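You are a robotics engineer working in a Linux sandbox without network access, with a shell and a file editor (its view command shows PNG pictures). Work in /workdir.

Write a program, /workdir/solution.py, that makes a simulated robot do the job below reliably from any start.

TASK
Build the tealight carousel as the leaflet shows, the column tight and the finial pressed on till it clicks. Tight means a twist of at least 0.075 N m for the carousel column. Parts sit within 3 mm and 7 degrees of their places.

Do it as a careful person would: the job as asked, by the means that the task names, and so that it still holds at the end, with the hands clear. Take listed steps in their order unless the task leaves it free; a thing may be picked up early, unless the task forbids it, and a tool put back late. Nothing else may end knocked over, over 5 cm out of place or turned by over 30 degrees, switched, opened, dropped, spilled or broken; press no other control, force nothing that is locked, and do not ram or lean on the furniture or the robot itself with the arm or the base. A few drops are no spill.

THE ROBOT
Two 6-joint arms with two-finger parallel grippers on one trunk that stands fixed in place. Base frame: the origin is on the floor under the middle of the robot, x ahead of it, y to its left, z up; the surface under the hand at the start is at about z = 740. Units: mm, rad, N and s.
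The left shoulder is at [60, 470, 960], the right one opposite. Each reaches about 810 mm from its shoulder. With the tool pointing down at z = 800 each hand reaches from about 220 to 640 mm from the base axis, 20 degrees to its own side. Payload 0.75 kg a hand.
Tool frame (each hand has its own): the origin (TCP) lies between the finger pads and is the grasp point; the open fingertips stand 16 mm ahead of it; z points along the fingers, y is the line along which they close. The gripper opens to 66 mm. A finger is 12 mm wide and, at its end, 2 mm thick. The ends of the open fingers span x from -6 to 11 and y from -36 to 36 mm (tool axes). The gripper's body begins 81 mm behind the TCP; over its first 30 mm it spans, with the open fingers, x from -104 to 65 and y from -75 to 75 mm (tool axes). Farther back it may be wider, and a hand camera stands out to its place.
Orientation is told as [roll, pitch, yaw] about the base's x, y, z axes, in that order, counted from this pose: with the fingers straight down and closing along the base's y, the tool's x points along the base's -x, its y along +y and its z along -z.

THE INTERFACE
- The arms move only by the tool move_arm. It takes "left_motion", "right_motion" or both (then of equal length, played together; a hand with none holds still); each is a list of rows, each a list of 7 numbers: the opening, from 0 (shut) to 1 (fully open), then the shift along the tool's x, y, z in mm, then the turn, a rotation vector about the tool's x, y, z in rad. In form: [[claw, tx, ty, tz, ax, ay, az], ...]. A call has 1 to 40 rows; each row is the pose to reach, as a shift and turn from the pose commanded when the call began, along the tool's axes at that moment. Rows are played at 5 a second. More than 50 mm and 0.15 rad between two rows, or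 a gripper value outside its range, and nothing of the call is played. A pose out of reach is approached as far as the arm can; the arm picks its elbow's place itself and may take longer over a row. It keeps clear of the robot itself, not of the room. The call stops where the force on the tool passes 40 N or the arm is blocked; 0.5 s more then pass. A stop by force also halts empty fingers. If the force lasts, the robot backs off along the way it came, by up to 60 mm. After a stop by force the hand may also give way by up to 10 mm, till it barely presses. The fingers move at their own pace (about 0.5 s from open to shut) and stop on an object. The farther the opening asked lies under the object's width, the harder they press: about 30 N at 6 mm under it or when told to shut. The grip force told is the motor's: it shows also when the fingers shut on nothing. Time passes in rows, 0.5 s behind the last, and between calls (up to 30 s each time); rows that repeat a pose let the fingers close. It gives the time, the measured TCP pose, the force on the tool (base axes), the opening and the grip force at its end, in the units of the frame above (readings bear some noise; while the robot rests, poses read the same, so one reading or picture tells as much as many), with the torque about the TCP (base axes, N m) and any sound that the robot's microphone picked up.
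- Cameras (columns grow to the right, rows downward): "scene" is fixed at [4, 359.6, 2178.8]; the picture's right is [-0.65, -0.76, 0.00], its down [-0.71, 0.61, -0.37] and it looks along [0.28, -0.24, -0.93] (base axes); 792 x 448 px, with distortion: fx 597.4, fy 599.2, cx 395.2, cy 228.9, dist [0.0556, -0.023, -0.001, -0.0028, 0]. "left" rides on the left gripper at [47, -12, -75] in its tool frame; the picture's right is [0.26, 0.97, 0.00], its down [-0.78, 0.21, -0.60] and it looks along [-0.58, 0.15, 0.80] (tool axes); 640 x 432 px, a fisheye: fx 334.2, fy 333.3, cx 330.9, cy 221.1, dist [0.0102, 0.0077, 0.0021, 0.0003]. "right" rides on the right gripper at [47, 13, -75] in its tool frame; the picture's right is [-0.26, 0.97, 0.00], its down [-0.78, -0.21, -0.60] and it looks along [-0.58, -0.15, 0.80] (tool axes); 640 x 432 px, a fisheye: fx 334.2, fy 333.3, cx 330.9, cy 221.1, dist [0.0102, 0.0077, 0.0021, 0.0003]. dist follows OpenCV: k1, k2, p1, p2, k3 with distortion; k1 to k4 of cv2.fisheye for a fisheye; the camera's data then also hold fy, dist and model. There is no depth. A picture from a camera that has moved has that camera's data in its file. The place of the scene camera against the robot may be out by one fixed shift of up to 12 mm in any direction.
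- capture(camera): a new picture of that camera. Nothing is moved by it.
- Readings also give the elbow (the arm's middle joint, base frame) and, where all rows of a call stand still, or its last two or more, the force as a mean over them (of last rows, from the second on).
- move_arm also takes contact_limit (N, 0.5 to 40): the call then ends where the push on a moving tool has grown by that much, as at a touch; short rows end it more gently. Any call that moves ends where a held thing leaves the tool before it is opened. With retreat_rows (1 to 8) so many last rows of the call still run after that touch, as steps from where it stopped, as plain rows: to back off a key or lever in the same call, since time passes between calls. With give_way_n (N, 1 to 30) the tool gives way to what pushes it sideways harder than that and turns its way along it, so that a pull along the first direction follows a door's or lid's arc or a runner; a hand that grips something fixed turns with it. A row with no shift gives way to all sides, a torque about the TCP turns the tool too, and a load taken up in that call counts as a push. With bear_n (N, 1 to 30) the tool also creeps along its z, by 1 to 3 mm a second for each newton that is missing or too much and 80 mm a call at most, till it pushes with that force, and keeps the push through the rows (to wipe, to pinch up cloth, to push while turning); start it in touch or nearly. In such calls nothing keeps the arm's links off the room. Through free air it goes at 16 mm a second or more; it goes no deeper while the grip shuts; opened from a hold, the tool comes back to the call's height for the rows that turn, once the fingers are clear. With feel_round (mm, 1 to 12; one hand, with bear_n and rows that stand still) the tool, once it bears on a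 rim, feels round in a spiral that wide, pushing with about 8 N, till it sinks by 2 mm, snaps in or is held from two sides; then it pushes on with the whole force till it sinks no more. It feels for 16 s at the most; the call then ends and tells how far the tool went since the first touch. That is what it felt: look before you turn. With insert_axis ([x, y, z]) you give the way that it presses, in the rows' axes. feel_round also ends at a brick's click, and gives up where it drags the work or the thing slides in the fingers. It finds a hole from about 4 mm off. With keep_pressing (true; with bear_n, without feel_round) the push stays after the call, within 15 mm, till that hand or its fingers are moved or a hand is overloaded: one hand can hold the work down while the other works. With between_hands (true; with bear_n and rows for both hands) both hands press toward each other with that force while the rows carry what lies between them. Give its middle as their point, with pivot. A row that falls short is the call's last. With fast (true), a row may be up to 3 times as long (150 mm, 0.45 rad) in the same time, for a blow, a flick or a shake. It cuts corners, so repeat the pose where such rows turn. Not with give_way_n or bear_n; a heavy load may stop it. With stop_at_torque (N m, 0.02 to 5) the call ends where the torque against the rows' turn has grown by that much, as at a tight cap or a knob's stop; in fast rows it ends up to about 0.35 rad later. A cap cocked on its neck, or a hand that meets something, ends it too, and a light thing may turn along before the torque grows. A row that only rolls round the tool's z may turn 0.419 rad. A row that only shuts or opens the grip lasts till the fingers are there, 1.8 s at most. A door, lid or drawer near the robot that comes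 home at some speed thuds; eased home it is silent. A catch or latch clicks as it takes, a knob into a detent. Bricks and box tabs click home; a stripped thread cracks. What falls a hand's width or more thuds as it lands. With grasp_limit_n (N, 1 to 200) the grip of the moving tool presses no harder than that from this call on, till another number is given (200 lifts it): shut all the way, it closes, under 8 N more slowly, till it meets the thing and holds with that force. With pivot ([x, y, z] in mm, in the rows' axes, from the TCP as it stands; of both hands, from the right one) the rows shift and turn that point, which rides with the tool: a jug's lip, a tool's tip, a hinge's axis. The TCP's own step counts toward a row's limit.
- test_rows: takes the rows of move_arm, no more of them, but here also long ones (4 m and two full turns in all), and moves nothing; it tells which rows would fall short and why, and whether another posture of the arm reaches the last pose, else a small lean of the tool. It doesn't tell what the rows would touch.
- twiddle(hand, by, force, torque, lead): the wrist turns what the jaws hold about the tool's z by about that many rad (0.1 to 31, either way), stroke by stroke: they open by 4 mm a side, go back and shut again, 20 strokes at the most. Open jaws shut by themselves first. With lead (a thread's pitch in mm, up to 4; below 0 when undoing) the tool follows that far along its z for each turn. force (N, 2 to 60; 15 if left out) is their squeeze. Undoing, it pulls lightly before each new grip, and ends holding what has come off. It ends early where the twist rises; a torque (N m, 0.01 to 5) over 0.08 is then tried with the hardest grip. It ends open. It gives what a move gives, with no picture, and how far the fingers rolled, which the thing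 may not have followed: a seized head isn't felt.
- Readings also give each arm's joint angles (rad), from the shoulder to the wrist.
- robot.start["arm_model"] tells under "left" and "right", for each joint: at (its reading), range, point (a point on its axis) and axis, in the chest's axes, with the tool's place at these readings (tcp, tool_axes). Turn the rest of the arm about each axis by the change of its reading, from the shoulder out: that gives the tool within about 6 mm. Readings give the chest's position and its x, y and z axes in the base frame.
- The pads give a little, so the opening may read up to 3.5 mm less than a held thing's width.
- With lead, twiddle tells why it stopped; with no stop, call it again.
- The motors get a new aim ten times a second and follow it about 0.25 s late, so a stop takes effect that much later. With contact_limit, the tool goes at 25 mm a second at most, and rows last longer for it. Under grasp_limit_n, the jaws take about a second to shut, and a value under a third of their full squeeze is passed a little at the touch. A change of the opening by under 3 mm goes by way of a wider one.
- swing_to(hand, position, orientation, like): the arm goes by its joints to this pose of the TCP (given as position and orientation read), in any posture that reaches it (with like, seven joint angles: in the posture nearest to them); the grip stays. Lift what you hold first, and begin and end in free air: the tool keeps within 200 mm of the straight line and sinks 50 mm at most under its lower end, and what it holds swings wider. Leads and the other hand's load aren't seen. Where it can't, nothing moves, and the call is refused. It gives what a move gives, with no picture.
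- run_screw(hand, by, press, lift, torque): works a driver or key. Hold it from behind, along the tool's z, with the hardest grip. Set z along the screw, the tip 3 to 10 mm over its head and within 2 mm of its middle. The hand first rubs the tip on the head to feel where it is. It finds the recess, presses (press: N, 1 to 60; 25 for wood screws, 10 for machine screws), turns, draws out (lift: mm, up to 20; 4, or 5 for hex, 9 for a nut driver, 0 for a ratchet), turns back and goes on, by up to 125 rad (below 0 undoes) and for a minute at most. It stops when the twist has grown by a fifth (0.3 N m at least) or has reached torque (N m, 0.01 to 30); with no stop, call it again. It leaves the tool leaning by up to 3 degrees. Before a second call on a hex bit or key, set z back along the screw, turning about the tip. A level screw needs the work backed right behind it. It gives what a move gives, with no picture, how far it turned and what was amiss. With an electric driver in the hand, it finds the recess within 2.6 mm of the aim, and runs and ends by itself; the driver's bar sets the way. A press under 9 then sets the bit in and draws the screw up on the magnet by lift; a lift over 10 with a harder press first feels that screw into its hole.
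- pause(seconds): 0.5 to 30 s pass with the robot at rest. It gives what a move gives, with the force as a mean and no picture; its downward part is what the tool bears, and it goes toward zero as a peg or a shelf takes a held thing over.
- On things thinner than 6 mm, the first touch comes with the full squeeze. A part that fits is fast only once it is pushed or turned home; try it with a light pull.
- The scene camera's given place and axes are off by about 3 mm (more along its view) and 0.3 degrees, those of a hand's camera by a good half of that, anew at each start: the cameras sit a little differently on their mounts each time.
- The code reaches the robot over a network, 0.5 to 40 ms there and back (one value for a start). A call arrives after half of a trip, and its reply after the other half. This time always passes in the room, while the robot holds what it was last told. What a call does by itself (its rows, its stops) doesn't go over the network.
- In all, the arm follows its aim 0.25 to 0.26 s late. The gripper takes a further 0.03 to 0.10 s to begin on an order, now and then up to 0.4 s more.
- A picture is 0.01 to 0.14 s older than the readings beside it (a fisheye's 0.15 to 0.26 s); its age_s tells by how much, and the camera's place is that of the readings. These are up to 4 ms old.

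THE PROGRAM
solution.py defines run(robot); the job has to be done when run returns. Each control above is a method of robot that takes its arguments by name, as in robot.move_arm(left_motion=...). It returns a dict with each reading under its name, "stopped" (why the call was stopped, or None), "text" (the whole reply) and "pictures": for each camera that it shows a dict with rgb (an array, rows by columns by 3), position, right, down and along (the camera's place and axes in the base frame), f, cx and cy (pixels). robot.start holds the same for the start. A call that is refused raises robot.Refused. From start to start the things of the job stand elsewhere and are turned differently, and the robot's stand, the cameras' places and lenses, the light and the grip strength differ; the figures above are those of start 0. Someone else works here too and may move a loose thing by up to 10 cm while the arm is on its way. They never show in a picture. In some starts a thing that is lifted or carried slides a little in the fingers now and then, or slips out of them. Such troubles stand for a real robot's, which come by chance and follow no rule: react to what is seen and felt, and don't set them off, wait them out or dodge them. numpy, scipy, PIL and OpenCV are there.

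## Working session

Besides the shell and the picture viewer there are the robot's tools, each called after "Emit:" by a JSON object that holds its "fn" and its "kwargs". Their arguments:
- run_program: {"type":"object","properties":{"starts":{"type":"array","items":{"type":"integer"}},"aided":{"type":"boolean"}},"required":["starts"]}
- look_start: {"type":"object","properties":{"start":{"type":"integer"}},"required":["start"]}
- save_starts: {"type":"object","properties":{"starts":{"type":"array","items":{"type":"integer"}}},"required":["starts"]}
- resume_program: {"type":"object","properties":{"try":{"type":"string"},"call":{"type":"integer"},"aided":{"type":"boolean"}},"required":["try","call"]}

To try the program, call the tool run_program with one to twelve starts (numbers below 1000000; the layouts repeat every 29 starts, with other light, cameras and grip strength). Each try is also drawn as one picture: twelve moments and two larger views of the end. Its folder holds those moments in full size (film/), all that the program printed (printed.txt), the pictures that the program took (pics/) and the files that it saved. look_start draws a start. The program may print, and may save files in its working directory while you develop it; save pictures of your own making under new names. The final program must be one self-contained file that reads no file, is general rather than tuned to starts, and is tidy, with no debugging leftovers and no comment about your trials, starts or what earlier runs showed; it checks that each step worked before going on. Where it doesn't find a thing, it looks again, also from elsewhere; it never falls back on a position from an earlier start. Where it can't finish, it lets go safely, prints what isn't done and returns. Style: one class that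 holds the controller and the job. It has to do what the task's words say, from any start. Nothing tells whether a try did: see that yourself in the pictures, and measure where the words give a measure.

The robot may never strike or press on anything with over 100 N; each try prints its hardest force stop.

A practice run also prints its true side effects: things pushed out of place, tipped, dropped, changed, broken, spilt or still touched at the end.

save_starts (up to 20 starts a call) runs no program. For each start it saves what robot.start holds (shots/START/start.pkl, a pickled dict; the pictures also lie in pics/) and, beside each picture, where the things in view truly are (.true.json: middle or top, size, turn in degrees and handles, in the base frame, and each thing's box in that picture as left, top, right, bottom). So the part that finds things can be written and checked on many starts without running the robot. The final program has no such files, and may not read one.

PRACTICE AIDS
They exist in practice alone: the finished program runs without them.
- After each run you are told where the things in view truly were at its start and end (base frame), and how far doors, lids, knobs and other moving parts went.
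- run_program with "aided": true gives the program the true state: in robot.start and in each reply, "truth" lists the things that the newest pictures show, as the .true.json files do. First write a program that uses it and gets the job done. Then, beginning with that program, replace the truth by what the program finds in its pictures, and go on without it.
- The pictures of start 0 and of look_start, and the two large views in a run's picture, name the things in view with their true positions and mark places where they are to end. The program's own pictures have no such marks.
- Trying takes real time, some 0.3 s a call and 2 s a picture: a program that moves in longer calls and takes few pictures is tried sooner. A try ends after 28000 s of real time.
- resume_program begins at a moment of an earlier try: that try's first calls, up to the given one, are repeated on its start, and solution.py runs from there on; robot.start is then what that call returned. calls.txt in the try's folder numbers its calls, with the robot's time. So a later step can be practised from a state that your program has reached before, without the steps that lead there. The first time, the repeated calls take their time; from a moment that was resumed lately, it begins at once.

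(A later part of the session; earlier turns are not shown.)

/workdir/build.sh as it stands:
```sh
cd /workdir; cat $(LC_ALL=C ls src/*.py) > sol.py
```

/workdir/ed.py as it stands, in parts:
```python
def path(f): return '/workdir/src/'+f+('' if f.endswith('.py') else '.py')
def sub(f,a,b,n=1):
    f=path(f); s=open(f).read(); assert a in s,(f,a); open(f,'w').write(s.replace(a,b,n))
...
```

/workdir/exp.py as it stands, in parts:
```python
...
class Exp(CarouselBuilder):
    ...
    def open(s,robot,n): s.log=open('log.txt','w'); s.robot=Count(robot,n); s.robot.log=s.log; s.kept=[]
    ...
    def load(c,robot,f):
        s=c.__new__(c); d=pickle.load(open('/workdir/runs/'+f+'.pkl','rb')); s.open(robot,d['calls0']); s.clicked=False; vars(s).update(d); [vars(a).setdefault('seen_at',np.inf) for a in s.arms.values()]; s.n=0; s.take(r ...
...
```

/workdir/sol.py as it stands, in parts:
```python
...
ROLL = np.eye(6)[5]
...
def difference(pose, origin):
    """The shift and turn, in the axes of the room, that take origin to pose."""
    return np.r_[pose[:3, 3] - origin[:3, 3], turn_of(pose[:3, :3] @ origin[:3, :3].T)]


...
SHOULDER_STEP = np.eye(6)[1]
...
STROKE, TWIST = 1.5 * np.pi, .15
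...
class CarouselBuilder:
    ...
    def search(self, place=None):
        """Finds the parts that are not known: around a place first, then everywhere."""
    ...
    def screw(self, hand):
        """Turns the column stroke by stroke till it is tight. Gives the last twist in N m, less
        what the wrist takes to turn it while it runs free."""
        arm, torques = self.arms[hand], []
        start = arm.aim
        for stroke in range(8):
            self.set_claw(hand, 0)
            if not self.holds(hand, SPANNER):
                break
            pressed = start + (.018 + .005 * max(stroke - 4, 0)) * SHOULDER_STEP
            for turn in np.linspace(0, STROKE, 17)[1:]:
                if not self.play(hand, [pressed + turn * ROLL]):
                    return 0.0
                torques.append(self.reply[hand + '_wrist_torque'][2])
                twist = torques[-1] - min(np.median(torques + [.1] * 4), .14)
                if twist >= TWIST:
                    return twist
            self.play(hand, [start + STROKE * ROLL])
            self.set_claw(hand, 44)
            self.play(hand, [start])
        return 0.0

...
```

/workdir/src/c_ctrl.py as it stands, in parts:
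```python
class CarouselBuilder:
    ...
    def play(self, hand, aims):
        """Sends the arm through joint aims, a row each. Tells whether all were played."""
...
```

```bash
cd /workdir && cat > t19.py <<'E'
import glob,re,numpy as np
for r in sorted(glob.glob('runs/03[5-9]_*')+glob.glob('runs/04*')):
    try: L=open(r+'/log.txt').read().split('\n'); P=[l.split() for l in open(r+'/play.txt')]
    except Exception: continue
    for i,l in enumerate(L):
        m=re.match(r'(\d+)/\d+s\s+screw (\S+)',l)
        if not m: continue
        end=int(m[1]); 
        beg=[int(re.match(r'(\d+)/',x)[1]) for x in L[:i] if re.match(r'\d+/\d+s\s+at ',x)][-1]
        rows=[p for p in P if beg+2<int(p[0])<=end]
        q=np.array([float(p[9]) for p in rows]); lag=np.array([float(p[15]) for p in rows]); w=np.array([float(p[-1]) for p in rows])
        ok=(w<30); d=np.r_[0.29,np.diff(q)]; ok&=(d>.1)
        print(r[5:],'tw %.2f'%float(m[2]),'steps',ok.sum(),'med %.1f max %.1f'%(1000*np.median(lag[ok][:-1]),1000*lag[ok][:-1].max()),'last',(1000*lag[ok][-5:]).round(),'w',w[ok][-2:])
E
python3 t19.py
```

```text
035_start32 tw 0.46 steps 64 med 10.1 max 14.3 last [ 4.  6. 13. 11. 26.] w [23.9 23.9]
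035_start36 tw 0.36 steps 65 med 9.3 max 17.0 last [ 9. 15. 13. 17. 21.] w [24.  24.7]
035_start37 tw 0.30 steps 66 med 8.3 max 14.0 last [ 8. 10.  9. 14. 18.] w [24.  24.4]
035_start40 tw 0.15 steps 65 med 9.7 max 17.2 last [ 8. 10.  9. 17. 12.] w [24.1 23.7]
035_start50 tw 0.28 steps 66 med 9.0 max 14.7 last [11. 10.  8. 14. 18.] w [24.2 24.5]
035_start62 tw 0.34 steps 65 med 8.6 max 13.6 last [12.  9.  8. 10. 22.] w [24.  24.2]
036_start37 tw 0.15 steps 65 med 5.8 max 11.2 last [ 3.  5. 10.  6. 12.] w [23.8 24.2]
036_start40 tw 0.24 steps 64 med 9.0 max 14.6 last [11. 14.  9. 15. 18.] w [24.1 24.5]
036_start63 tw 0.40 steps 65 med 10.3 max 15.9 last [13. 10. 11. 14. 22.] w [24.1 23.9]
036_start64 tw 0.28 steps 65 med 8.0 max 13.9 last [10. 11. 10. 10. 20.] w [23.4 24. ]
038_start68 tw 0.19 steps 65 med 8.4 max 13.8 last [12. 13. 10. 13. 12.] w [23.9 24. ]
038_start70 tw 0.33 steps 65 med 10.0 max 17.2 last [12.  8.  7. 12. 20.] w [24.3 24. ]
038_start71 tw 0.24 steps 66 med 7.6 max 18.7 last [ 9. 10.  4. 19. 14.] w [24.5 24.7]
038_start72 tw 0.17 steps 66 med 9.7 max 15.3 last [13. 13. 13. 14. 10.] w [24.4 24.4]
038_start73 tw 0.37 steps 64 med 7.7 max 15.1 last [ 8.  9. 10. 11. 16.] w [24.  23.8]
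038_start74 tw 0.34 steps 66 med 8.0 max 15.4 last [ 9.  9.  9. 15. 20.] w [24.  24.1]
039_start75 tw 0.29 steps 65 med 8.9 max 13.9 last [10.  6.  9. 12. 24.] w [24.1 24.3]
039_start76 tw 0.37 steps 66 med 10.0 max 15.8 last [10. 10. 12. 16. 23.] w [24.  24.3]
039_start77 tw 0.30 steps 65 med 7.7 max 12.4 last [10.  8.  8. 11. 17.] w [24.2 24.2]
039_start78 tw 0.33 steps 64 med 7.4 max 13.5 last [10.  9.  7. 13. 18.] w [24.2 24.2]
039_start80 tw 0.21 steps 64 med 7.8 max 12.9 last [ 8.  9. 11.  7. 15.] w [24.4 24.5]
039_start81 tw 0.18 steps 66 med 7.0 max 12.1 last [ 6.  6. 10.  8. 12.] w [24.5 24.3]
040_start82 tw 0.46 steps 65 med 7.7 max 14.4 last [ 9.  6. 10. 14. 24.] w [24.  24.5]
040_start83 tw 0.38 steps 64 med 8.9 max 17.1 last [12. 10. 12. 17. 28.] w [24.  24.1]
040_start84 tw 0.36 steps 65 med 10.3 max 16.2 last [10. 13. 12. 16. 26.] w [24.1 24.2]
040_start85 tw 0.35 steps 66 med 10.4 max 15.5 last [12. 16. 15. 14. 27.] w [24. 24.]
040_start86 tw 0.33 steps 64 med 9.0 max 15.2 last [ 9. 10. 13.  8. 23.] w [24.3 24.3]
040_start87 tw 0.19 steps 66 med 9.7 max 17.4 last [11. 14. 11. 17. 20.] w [24. 24.]
041_start1015 tw 0.36 steps 65 med 9.0 max 14.4 last [11. 12. 11. 14. 23.] w [23.7 24. ]
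041_start1016 tw 0.26 steps 65 med 6.3 max 10.4 last [ 8.  6.  8.  9. 19.] w [24.2 24.4]
041_start1017 tw 0.41 steps 64 med 8.3 max 12.4 last [ 9. 11. 11. 10. 23.] w [23.9 23.9]
041_start1018 tw 0.33 steps 64 med 9.8 max 13.8 last [14. 11. 10.  9. 20.] w [24.1 24. ]
041_start1019 tw 0.15 steps 65 med 8.3 max 16.0 last [ 9. 13.  6. 13. 15.] w [24.  23.7]
041_start1020 tw 0.30 steps 65 med 9.1 max 15.4 last [11.  9.  8. 13. 19.] w [24.1 24.2]
041_start1021 tw 0.24 steps 66 med 7.7 max 11.0 last [ 7.  3.  7.  9. 19.] w [23.8 23.9]
041_start1022 tw 0.31 steps 65 med 10.1 max 16.7 last [ 9.  9. 14. 13. 23.] w [23.9 24.4]
041_start1023 tw 0.30 steps 65 med 9.2 max 13.6 last [ 7. 10.  9. 12. 20.] w [24.  24.1]
041_start1024 tw 0.31 steps 65 med 7.4 max 14.1 last [ 5.  8.  4.  9. 14.] w [24.2 24.1]
```

```bash
cd /workdir && cat > t20.py <<'E'
import glob,re,numpy as np,pickle,sys
sys.path.insert(0,'.')
import sol
for r in sorted(glob.glob('runs/03[8-9]_*')+glob.glob('runs/04*')):
    try: L=open(r+'/log.txt').read().split('\n')
    except Exception: continue
    for i,l in enumerate(L):
        m=re.match(r'(\d+)/\d+s\s+screw (\S+)',l)
        if not m: continue
        a=[re.search(r'MARK (m\d+)',x)[1] for x in L[:i] if 'MARK' in x][-1]
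        b=[re.search(r'MARK (m\d+)',x)[1] for x in L[i:] if 'MARK' in x][0]
        P=[[t.pose for t in pickle.load(open(r+'/'+k+'.pkl','rb'))['things'] if t.kind=='base'][0] for k in (a,b)]
        d=sol.difference(P[1],P[0])
        print(r[5:],'tw %.2f'%float(m[2]),'base moved',d[:2].round(1),'turn %.1f'%np.degrees(d[5]))
E
python3 t20.py
```

```text
038_start68 tw 0.19 base moved [0.  2.8] turn 79.3
038_start70 tw 0.33 base moved [-1.8 -0.5] turn -2.1
038_start71 tw 0.24 base moved [0.7 1.7] turn -9.3
038_start72 tw 0.17 base moved [-3.  -0.7] turn 66.0
038_start73 tw 0.37 base moved [ 0.1 -0.2] turn -4.5
038_start74 tw 0.34 base moved [2.1 2.2] turn -6.2
039_start75 tw 0.29 base moved [-4.3  2.9] turn -4.3
039_start76 tw 0.37 base moved [ 0.1 -1.2] turn -4.6
039_start77 tw 0.30 base moved [0.4 2.3] turn -3.1
039_start78 tw 0.33 base moved [-0.7 -0.7] turn -4.1
039_start80 tw 0.21 base moved [ 0.8 -0.6] turn -2.9
039_start81 tw 0.18 base moved [ 0.3 -0.9] turn 1.1
040_start82 tw 0.46 base moved [-1.1  1.7] turn -4.2
040_start83 tw 0.38 base moved [ 0.2 -0.6] turn -2.5
040_start84 tw 0.36 base moved [1.2 2.4] turn -4.3
040_start85 tw 0.35 base moved [-0.9  0.9] turn -4.1
040_start86 tw 0.33 base moved [ 0. -1.] turn -0.9
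040_start87 tw 0.19 base moved [1.3 3.8] turn 80.6
041_start1015 tw 0.36 base moved [-0.3  0.9] turn -3.9
041_start1016 tw 0.26 base moved [-3.2 -0. ] turn -2.9
041_start1017 tw 0.41 base moved [ 0.8 -0.8] turn -2.1
041_start1018 tw 0.33 base moved [-0.4  0.2] turn -2.8
041_start1019 tw 0.15 base moved [-1.6  1.6] turn -7.6
041_start1020 tw 0.30 base moved [3.4 2.6] turn 81.6
041_start1021 tw 0.24 base moved [-0.6  2.8] turn -9.0
041_start1022 tw 0.31 base moved [-0.5  1.1] turn -1.3
041_start1023 tw 0.30 base moved [-0.7  1.9] turn -1.3
041_start1024 tw 0.31 base moved [-0.8 -1. ] turn -3.8
```

```bash
cd /workdir && cp -r src src_041 && python3 - <<'E'
from ed import sub
sub('src/f_job.py','''        what the wrist takes to turn it while it runs free."""
        arm, torques = self.arms[hand], []
''','''        what the wrist takes to turn it while it runs free. A slight twist has to be felt twice."""
        arm, torques, felt = self.arms[hand], [], False
''')
sub('src/f_job.py','''            pressed = start + (.018 + .005 * max(stroke - 4, 0)) * SHOULDER_STEP
            for turn in np.linspace(0, STROKE, 17)[1:]:
                if not self.play(hand, [pressed + turn * ROLL]):
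''','''            for turn in np.linspace(0, STROKE, 17)[1:]:
                press = .018 + .005 * max(stroke - 4, 0) + .008 * felt
                if not self.play(hand, [start + press * SHOULDER_STEP + turn * ROLL]):
''')
sub('src/f_job.py','''                if twist >= TWIST:
                    return twist
''','''                if twist >= (TWIST if felt else 1.5 * TWIST):
                    return twist
                felt = felt or twist >= TWIST
''')
E
cat ed.py; sh build.sh; grep -n "def screw" -A26 sol.py; cmp solution.py full.py && echo devwrapper; cat chk.sh lg.sh
```

```text
def path(f): return '/workdir/src/'+f+('' if f.endswith('.py') else '.py')
def sub(f,a,b,n=1):
    f=path(f); s=open(f).read(); assert a in s,(f,a); open(f,'w').write(s.replace(a,b,n))
def cut(f,a,b,new):
    """replace from a up to (not including) b; b None = to the end"""
    f=path(f); s=open(f).read(); i=s.index(a); j=len(s) if b is None else s.index(b,i+1); open(f,'w').write(s[:i]+new+s[j:])
2274:    def screw(self, hand):
2275-        """Turns the column stroke by stroke till it is tight. Gives the last twist in N m, less
2276-        what the wrist takes to turn it while it runs free."""
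2277-        arm, torques = self.arms[hand], []
2278-        start = arm.aim
2279-        for stroke in range(8):
2280-            self.set_claw(hand, 0)
2281-            if not self.holds(hand, SPANNER):
2282-                break
2283-            pressed = start + (.018 + .005 * max(stroke - 4, 0)) * SHOULDER_STEP
2284-            for turn in np.linspace(0, STROKE, 17)[1:]:
2285-                if not self.play(hand, [pressed + turn * ROLL]):
2286-                    return 0.0
2287-                torques.append(self.reply[hand + '_wrist_torque'][2])
2288-                twist = torques[-1] - min(np.median(torques + [.1] * 4), .14)
2289-                if twist >= TWIST:
2290-                    return twist
2291-            self.play(hand, [start + STROKE * ROLL])
2292-            self.set_claw(hand, 44)
2293-            self.play(hand, [start])
2294-        return 0.0
2295-
2296-    def see_carousel(self, view, turned=False):
2297-        """Corrects the pose of the carousel by a view; it may have been turned far."""
2298-        base = self.parts('base')[0]
2299-        if turned:
2300-            screens = self.screens(base, *self.parts('tealight', True))
devwrapper
for d in /workdir/runs/$1; do echo "$(basename $d): $(grep -o "TROUBLE.*\|SIDE.*\|screw [0-9.]\{3,4\}\|'stopped': '.\{70\}\|heard': '[a-z]*\|turned hub -\?[0-9][0-9]\+\|Traceback" $d/log.txt | sed "s/TROUBLE Trouble//; s/heard': '//; s/'stopped': 'stopped in//" | tr '\n' ';')"; done
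# usage: lg.sh RUNGLOB [from-call] [to-call]
for d in /workdir/runs/$1; do echo "== $d"; grep -v "settle\|  at \|see base  \|see deck  \|see hub  \|  grip  " $d/log.txt | awk -v a=${2:-0} -v b=${3:-99999} '{split($1,x,"/"); if (x[1]+0>0) c=x[1]+0; if (c>=a && c<=b) print}' | cut -c1-${W:-220}; doneTraceback (most recent call last):
  File "<stdin>", line 2, in <module>
  File "/workdir/ed.py", line 3, in sub
    f=path(f); s=open(f).read(); assert a in s,(f,a); open(f,'w').write(s.replace(a,b,n))
                 ~~~~^^^
FileNotFoundError: [Errno 2] No such file or directory: '/workdir/src/src/f_job.py'
```

```bash
cd /workdir && python3 - <<'E'
from ed import sub
sub('f_job','''        what the wrist takes to turn it while it runs free."""
        arm, torques = self.arms[hand], []
''','''        what the wrist takes to turn it while it runs free. A slight twist has to be felt twice."""
        arm, torques, felt = self.arms[hand], [], False
''')
sub('f_job','''            pressed = start + (.018 + .005 * max(stroke - 4, 0)) * SHOULDER_STEP
            for turn in np.linspace(0, STROKE, 17)[1:]:
                if not self.play(hand, [pressed + turn * ROLL]):
''','''            for turn in np.linspace(0, STROKE, 17)[1:]:
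                press = .018 + .005 * max(stroke - 4, 0) + .008 * felt
                if not self.play(hand, [start + press * SHOULDER_STEP + turn * ROLL]):
''')
sub('f_job','''                if twist >= TWIST:
                    return twist
''','''                if twist >= (TWIST if felt else 1.5 * TWIST):
                    return twist
                felt = felt or twist >= TWIST
''')
E
sh build.sh; grep -n "def screw" -A23 sol.py; cat src/cf_find.py
```

```text
2274:    def screw(self, hand):
2275-        """Turns the column stroke by stroke till it is tight. Gives the last twist in N m, less
2276-        what the wrist takes to turn it while it runs free. A slight twist has to be felt twice."""
2277-        arm, torques, felt = self.arms[hand], [], False
2278-        start = arm.aim
2279-        for stroke in range(8):
2280-            self.set_claw(hand, 0)
2281-            if not self.holds(hand, SPANNER):
2282-                break
2283-            for turn in np.linspace(0, STROKE, 17)[1:]:
2284-                press = .018 + .005 * max(stroke - 4, 0) + .008 * felt
2285-                if not self.play(hand, [start + press * SHOULDER_STEP + turn * ROLL]):
2286-                    return 0.0
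2287-                torques.append(self.reply[hand + '_wrist_torque'][2])
2288-                twist = torques[-1] - min(np.median(torques + [.1] * 4), .14)
2289-                if twist >= (TWIST if felt else 1.5 * TWIST):
2290-                    return twist
2291-                felt = felt or twist >= TWIST
2292-            self.play(hand, [start + STROKE * ROLL])
2293-            self.set_claw(hand, 44)
2294-            self.play(hand, [start])
2295-        return 0.0
2296-
2297-    def see_carousel(self, view, turned=False):

    # ------------------------------------------------------------------ finding
    def screens(self, *skipped):
        """The shapes and poses of all known things but the skipped ones."""
        return [(SHAPES[thing.kind], self.pose_of(thing)) for thing in self.things
                if not any(thing is other for other in skipped)]

    def find_leaflet(self, views):
        """Finds the leaflet behind the mat by its drawings."""
        poses = np.array([frame(rot_z(yaw), [*(self.mat + [x, y]), TABLE_Z]) for x in range(196, 270, 9)
                          for y in range(-120, 121, 10) for yaw in np.linspace(-.2, .2, 9)])
        pose = poses[colour_scores(views, FIGURES, poses, 50)[0].argmax()]
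        self.leaflet = climb(colour_merit(views, FIGURES), FIGURES, pose, [5, 5, 0, 0, 0, .03])[0]

    def candidates(self, kind, views, centre=None, radius=None):
        """Places at which the views show the colour of a kind, the likeliest first."""
        colour, _, heights, breadth, _ = MARKS[kind]
        low, high = self.mat - [210, 560], self.mat + [380, 560]
        if centre is not None:
            low = np.maximum(low, centre[:2] - radius - breadth)
            high = np.minimum(high, centre[:2] + radius + breadth)
        flat = np.moveaxis(np.mgrid[low[0]:high[0]:4, low[1]:high[1]:4], 0, -1)
        by_leaflet = (flat - self.leaflet[:2, 3]) @ self.leaflet[:2, :2]
        on_leaflet = (by_leaflet[..., 0] > -12) & (np.abs(by_leaflet[..., 1]) < 215)
        layers, maps = [], []
        for height in heights:
            layers.append(np.dstack([flat, self.ground(flat) + height]))
            labels = np.array([labels_at(view, carry(inverse(view.pose), layers[-1]).astype(np.float32))
                               for view in views])
            share = (labels == colour).sum(0) / ((labels > 0).sum(0) + .5) * ~on_leaflet
            maps.append(cv2.GaussianBlur(share, (0, 0), breadth / 4))
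        best, level = np.max(maps, 0) * np.where(self.ground(flat) > TABLE_Z, 1, .6), np.argmax(maps, 0)
        peaks = np.argwhere((best >= cv2.dilate(best, np.ones((9, 9)))) & (best > .05))
        return [layers[level[i, j]][i, j] for i, j in peaks[np.argsort(-best[tuple(peaks.T)])]]

    @staticmethod
    def views_of(views, place, count=4):
        """The views that show most around a place, the nearest first."""
        around = place + np.vstack([ring(12, 0, 4), ring(45, 0, 8)])
        shown = [np.mean((labels_at(view, carry(inverse(view.pose), around)) > 0) * np.repeat([2, .5], [4, 8]))
                 / np.linalg.norm(view.pose[:3, 3] - place) for view in views]
        return [views[i] for i in np.argsort(shown)[::-1][:count] if shown[i] > 0]

    def lying_merit(self, views, shape, count=160):
        """A measure of poses: how well their colours fit and how well they rest on the ground."""
        corners = shape.corners[::len(shape.corners) // 40 + 1]

        def merit(poses):
            points = corners @ poses[:, :3, :3].transpose(0, 2, 1) + poses[:, None, :3, 3]
            gap = (points[..., 2] - self.ground(points, -2)).min(1)
            unrest = np.maximum(-gap - 1, 0) + np.clip(gap - 2, 0, 10) / 4
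            return colour_scores(views, shape, poses, count)[0] / len(views) - unrest * shape.radius * .6
        return merit

    def rough_poses(self, kind, place, views, level):
        """The poses near a place in which the colours of a part fit the views best."""
        shape, (_, pivot, heights, breadth, rotations) = SHAPES[kind], MARKS[kind]
        reach, pivot = max(breadth / 3, 3), np.array(pivot, float)
        if level:
            tilt = .15 if np.ptp(self.ground(place + ring(shape.radius, 0, 12))) and kind != 'base' else .01
            poses = about(pivot, rotations, np.r_[place[:2], self.ground(place) + heights[0]])
            spread = [reach, reach, 1.5, tilt, tilt, .1]
        else:
            poses = about(pivot, rotations if kind == 'vane' else np.vstack([rotations, FALLEN]), place)
            laid = np.vstack([turns(36) @ shift(*-carry(rests[0], pivot)[:2]) @ rests[0] for rests in RESTS[kind]])
            poses = np.vstack([poses] + [shift(*spot[:2], self.ground(place)) @ laid
                                         for spot in place + np.vstack([np.zeros(3), ring(10, 0, 6)])])
            spread = [reach, reach, 3, .12, .12, .12]
        merits, merit, found = self.lying_merit(views[:3], shape, 70)(poses), self.lying_merit(views, shape), []
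        for _ in range(1 if level else 8):
            pose = poses[merits.argmax()]
            merits[np.einsum('nij,ij->n', poses[:, :3, :3], pose[:3, :3]) > 2.7] = -np.inf
            found.append(climb(merit, shape, pose, spread))
        return [pose for pose, _ in sorted(found, key=lambda option: -option[1])[:5]]

    def identify(self, kind, place, views, screens, fallen):
        """The part of this kind that best explains the views near a place."""
        shape, views = SHAPES[kind], self.views_of(views, place)
        if not views:
            return None
        merit = self.lying_merit(views, shape)

        def fitted(pose, spread=FREE):
            part = judge(kind, pose, views, screens, spread)
            corners = carry(part.pose, shape.corners)
            part.trust *= np.clip(2 + (corners[:, 2] - self.ground(corners, -4)).min() / 4, 0, 1)
            part.worth = part.trust * part.agreement * max(merit(part.pose[None])[0], 0)
            return part

        best = max((fitted(self.spun(kind, pose, views, screens)) for pose in self.rough_poses(
            kind, place, views, kind == 'base' or kind != 'vane' and not fallen)), key=lambda part: part.worth)
        for _ in range(4 if kind == 'vane' and best.trust > .2 else 0):
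            rivals = [fitted(best.pose @ change) for change in MISTAKES]
            if max(rival.worth for rival in rivals) < 1.02 * best.worth:
                if rivals[0].trust > best.trust - .03:
                    best.trust = min(best.trust, SURE)
                break
            best = max(rivals, key=lambda part: part.worth)
        if kind != 'vane' and best.pose[2, 2] > .85:
            middle = carry(best.pose, shape.middle)
            ground = self.ground(middle + ring(12 if shape.radius > 25 else 2, 0, 8)).max()
            level = frame(rot_z(yaw_of(best.pose)), [*middle[:2], ground])
            best = max(best, fitted(level, LEVEL), key=lambda part: part.trust + .06 * is_level(part.pose))
        return best

    @staticmethod
    def spun(kind, pose, views, screens):
        """The pose turned about its axis so that rings, holes and flats lie as in the views."""
        period, count = SYMMETRY.get(kind, (0, 0))
        if not count:
            return pose
        shape, spread = SHAPES[kind], LEVEL if kind == 'base' else FREE
        pose = fit_edges(views, shape, pose, LEVEL, (8, 5, 3), screens)[0]
        options = [fit_edges(views[:2], shape, pose @ frame(rot_z(period * k / count)), spread, (6, 3, 2), screens)
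                   for k in range(count)]
        return max(options, key=lambda option: option[1])[0]

    def find(self, kind, views, centre=None, radius=None, fallen=False):
        """A part of this kind that the views show and that is not known yet, or None."""
        screens, best = self.screens(), None
        views = without(views, [(SHAPES[thing.kind], self.pose_of(thing)) for thing in self.things
                                if not (fallen and thing.fitted) or MARKS[thing.kind][0] == MARKS[kind][0]])
        for place in self.candidates(kind, views, centre, radius)[:8]:
            found = self.identify(kind, place, views, screens, fallen)
            if found and found.agreement > .4 and (best is None or found.trust > best.trust):
                best = found
            if best and best.trust > .68:
                break
        return best if best and best.trust > TRUST else None

    def parts(self, kind, fitted=None):
        """The known parts of a kind: all, or the fitted or the loose ones."""
        return [thing for thing in self.things if thing.kind == kind and fitted in (None, thing.fitted)]

    def missing(self):
        """The kinds of which not all parts are known."""
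        return [kind for kind in MARKS if len(self.parts(kind)) < KIT[kind]]

    def take_stock(self, views, centre=None, radius=None, fallen=False):
        """Looks in the views for the parts that are not known."""
        for kind in self.missing():
            while kind in self.missing():
                found = self.find(kind, views, centre, radius, fallen)
                if not found:
                    break
                self.things.append(found)

    def view_of(self, place, distance, taken=(), hands=HANDS):
        """A picture of a place from that far, from another side than the views taken."""
        options, points = [], self.obstacles()
        for hand in hands:
            arm, eye = self.arms[hand], MOUNT[hand][:3, 3]
            tools = about(eye + distance * unit(SIGHT - eye), VIEWING, place)
            q, costs = self.reach_costs(hand, tools, [])
            rays = VIEWING @ unit(SIGHT - eye)
            costs += 5 * (1 + rays[:, 2]) + .3 * np.abs(q - arm.q).max(1) + 10 * bool(arm.load)
            for view in taken:
                costs += 3 * np.exp(-np.square(rays - unit(place - view.pose[:3, 3])).sum(1) / .2)
            options += [(cost, hand, tool) for cost, tool in zip(costs, tools) if cost < np.inf]
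        for _, hand, tool in sorted(options, key=lambda option: option[0]):
            if self.room(hand, tool, FULL_OPENING, points) > 25:
                if not self.arms[hand].load:
                    self.arms[hand].claw = 1.0
                self.travel(hand, tool)
                return [self.look(hand)]
        return []

    def survey(self, earlier=()):
        """Pictures of the whole workplace, from other sides than the earlier ones."""
        views = {}
        for hand in (hand for hand in HANDS + HANDS if hand not in views):
            own = []
            for x, y in SURVEY:
                place = np.r_[self.mat + [x, y * SIDE[hand]], MAT_Z]
                own += self.view_of(place, 310, self.views_of(earlier, place, 2) + own[-1:], [hand])
            cells = cell_from_outline([view for view in own if view.on_grid], self.mat)
            self.arms[hand].errors[16:18] += cells
            if not cells.any():
                views[hand] = own
                for view in own:
                    if not view.on_grid:
                        self.locate(view)
        return sum(views.values(), [])

    def search_near(self, place):
        """Looks round a place, from up to four sides, for the parts that are not known."""
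        views, known = [], len(self.things)
        for count in range(4):
            views += self.view_of(place, 270, views)
            if count and views:
                self.take_stock(views, place, 150, count > 1)
            if len(self.things) > known:
                if count == 3 or min(thing.trust for thing in self.things[known:]) > SURE:
                    return
                del self.things[known:]

    def search(self, place=None):
        """Finds the parts that are not known: around a place first, then everywhere."""
        views = []
        if place is not None:
            self.search_near(place)
        for again in (False, True):
            if self.missing():
                known = len(self.things)
                views += self.survey(views)
                self.find_leaflet(views)
                self.take_stock(views)
                if again or place is not None:
                    self.take_stock(views, fallen=True)
                for thing in self.things[known:]:
                    if thing.trust <= SURE:
                        self.search_near(self.forget(thing))

    def forget(self, thing):
        """Drops a thing and what rides on it from the known ones. Gives the place under where it was."""
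        for rider in self.riders(thing):
            self.forget(rider)
        place = carry(self.pose_of(thing), SHAPES[thing.kind].middle)
        self.things = [other for other in self.things if other is not thing]
        if thing.hand:
            self.arms[thing.hand].load = None
        return np.r_[place[:2], self.ground(place)]

    def confirm(self, thing, view, spread=None, reaches=(9, 6, 4, 3, 2, 2)):
        """Corrects the pose of a thing that lies by a close view. Tells whether it is there."""
        spread = (LEVEL if is_level(thing.pose) else FREE / 2) if spread is None else spread
        seen = judge(thing.kind, thing.pose, [view], self.screens(thing), spread, reaches)
        if seen.trust > TRUST:
            self.put_at(thing, seen.pose)
        return seen.trust > TRUST

    def see_rotor(self, rotor, view):
        """Corrects how far the deck or the hub, which spin freely, has turned with what rides
        on it, if the view shows it."""
        shape, riders = SHAPES[rotor.kind], self.riders(rotor)
        screens = self.screens(rotor, *riders)
        turn = max((fit_edges([view], shape, rotor.pose @ frame(rot_z(turn)), ON_AXIS, (5, 3, 2), screens)
                    for turn in np.radians([0, -10, 10, -20, 20, 30])), key=lambda option: option[1])[0]
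        steps = turn @ turns(6) @ inverse(rotor.pose)
        merits = np.array([fit_edges([view], shape, step @ rotor.pose, ON_AXIS, (2,), screens)[1]
                           + .3 * step[0, 0] for step in steps])
        for hole in carry(rotor.pose, HOLES[rotor.kind]):
            filled = any(np.linalg.norm((rider.pose[:3, 3] - hole)[:2]) < 9 for rider in riders)
            merits += [(-.5 if filled else .5) * shows_hole(view, carry(step, hole), screens) for step in steps]
        bare = without([view], [(SHAPES[thing.kind], self.pose_of(thing)) for thing in self.things if thing.hand])
        for rider in riders:
            kind = SHAPES[rider.kind]
            merits += colour_scores(bare, kind, steps @ rider.pose)[0] / (2 * kind.radius ** 2)
        before = rotor.pose
        self.put_at(rotor, steps[merits.argmax()] @ before)
        if self.confirm(rotor, view, ON_AXIS, (3, 2)):
            self.nudged_rotors.discard(rotor.kind)
        else:
            self.put_at(rotor, before)

    def riders(self, host):
        """The parts that are fitted to a part."""
        return [thing for thing in self.things
                if thing.fitted and thing.kind in SEATS and SEATS[thing.kind].host == host.kind]

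    def put_at(self, thing, pose):
        """Notes a thing's new pose; what is fitted to it goes along."""
        step = pose @ inverse(thing.pose)
        thing.pose = pose
        for rider in self.riders(thing):
            self.put_at(rider, step @ rider.pose)

    def confirm_load(self, hand, view):
        """Corrects how a hand holds its load by a view. Tells whether the load shows, or is hidden."""
        arm = self.arms[hand]
        kind, pose, hinge = arm.load.kind, view.tool @ arm.grip, view.tool @ shift(*TIP) @ shift(z=-4)
        screens = self.screens(arm.load)
        seen = judge(kind, pose, [view], screens, HELD, hinge=hinge)
        if seen.count < 15:
            return True
        unchanged = (abs(arm.width - arm.seen_at) < .4 and seen.agreement > .35
                     and np.linalg.norm(difference(seen.pose, pose)[:3]) < 1.5)

        def better(spread, axes, fit_spread):
            """The fit so far, or a better one that is found by the colours around it."""
            rough = climb(colour_merit([view], SHAPES[kind]), SHAPES[kind], pose, spread, axes=axes)[0]
            return max(seen, judge(kind, rough, [view], screens, fit_spread, hinge=hinge), key=lambda option: (
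                option.trust - .015 * np.linalg.norm(difference(option.pose, pose)[:3]) + .03 * (option is seen)))

        slid = [shift(z=-slide) @ pose for slide in SLIDES if seen.agreement < .8]
        slid = [judge(kind, lower, [view], screens, HELD, (4, 3, 2, 2), hinge) for lower in slid
                if depth_inside(SHAPES[kind], carry(inverse(lower) @ view.tool, [TIP]))[0] > -1]
        for lower in sorted(slid, key=lambda option: option.trust)[-1:]:
            if lower.trust > seen.trust + .08 and lower.agreement > seen.agreement + .12:
                seen, pose = lower, lower.pose
        for reach in (1, 2.5) if seen.trust < .65 else ():
            seen = better(reach * np.array([3, 0, 3, 0, .12, 0]), view.tool[:3, :3], HELD * 2)
        if seen.trust < .6 and kind == 'vane':
            seen = better([3, 3, 3, .3, .08, .08], pose[:3, :3], FREE)
        if seen.trust > TRUST:
            arm.grip, arm.seen_at = inverse(view.tool) @ seen.pose, arm.width
        return seen.trust > TRUST or unchanged
```

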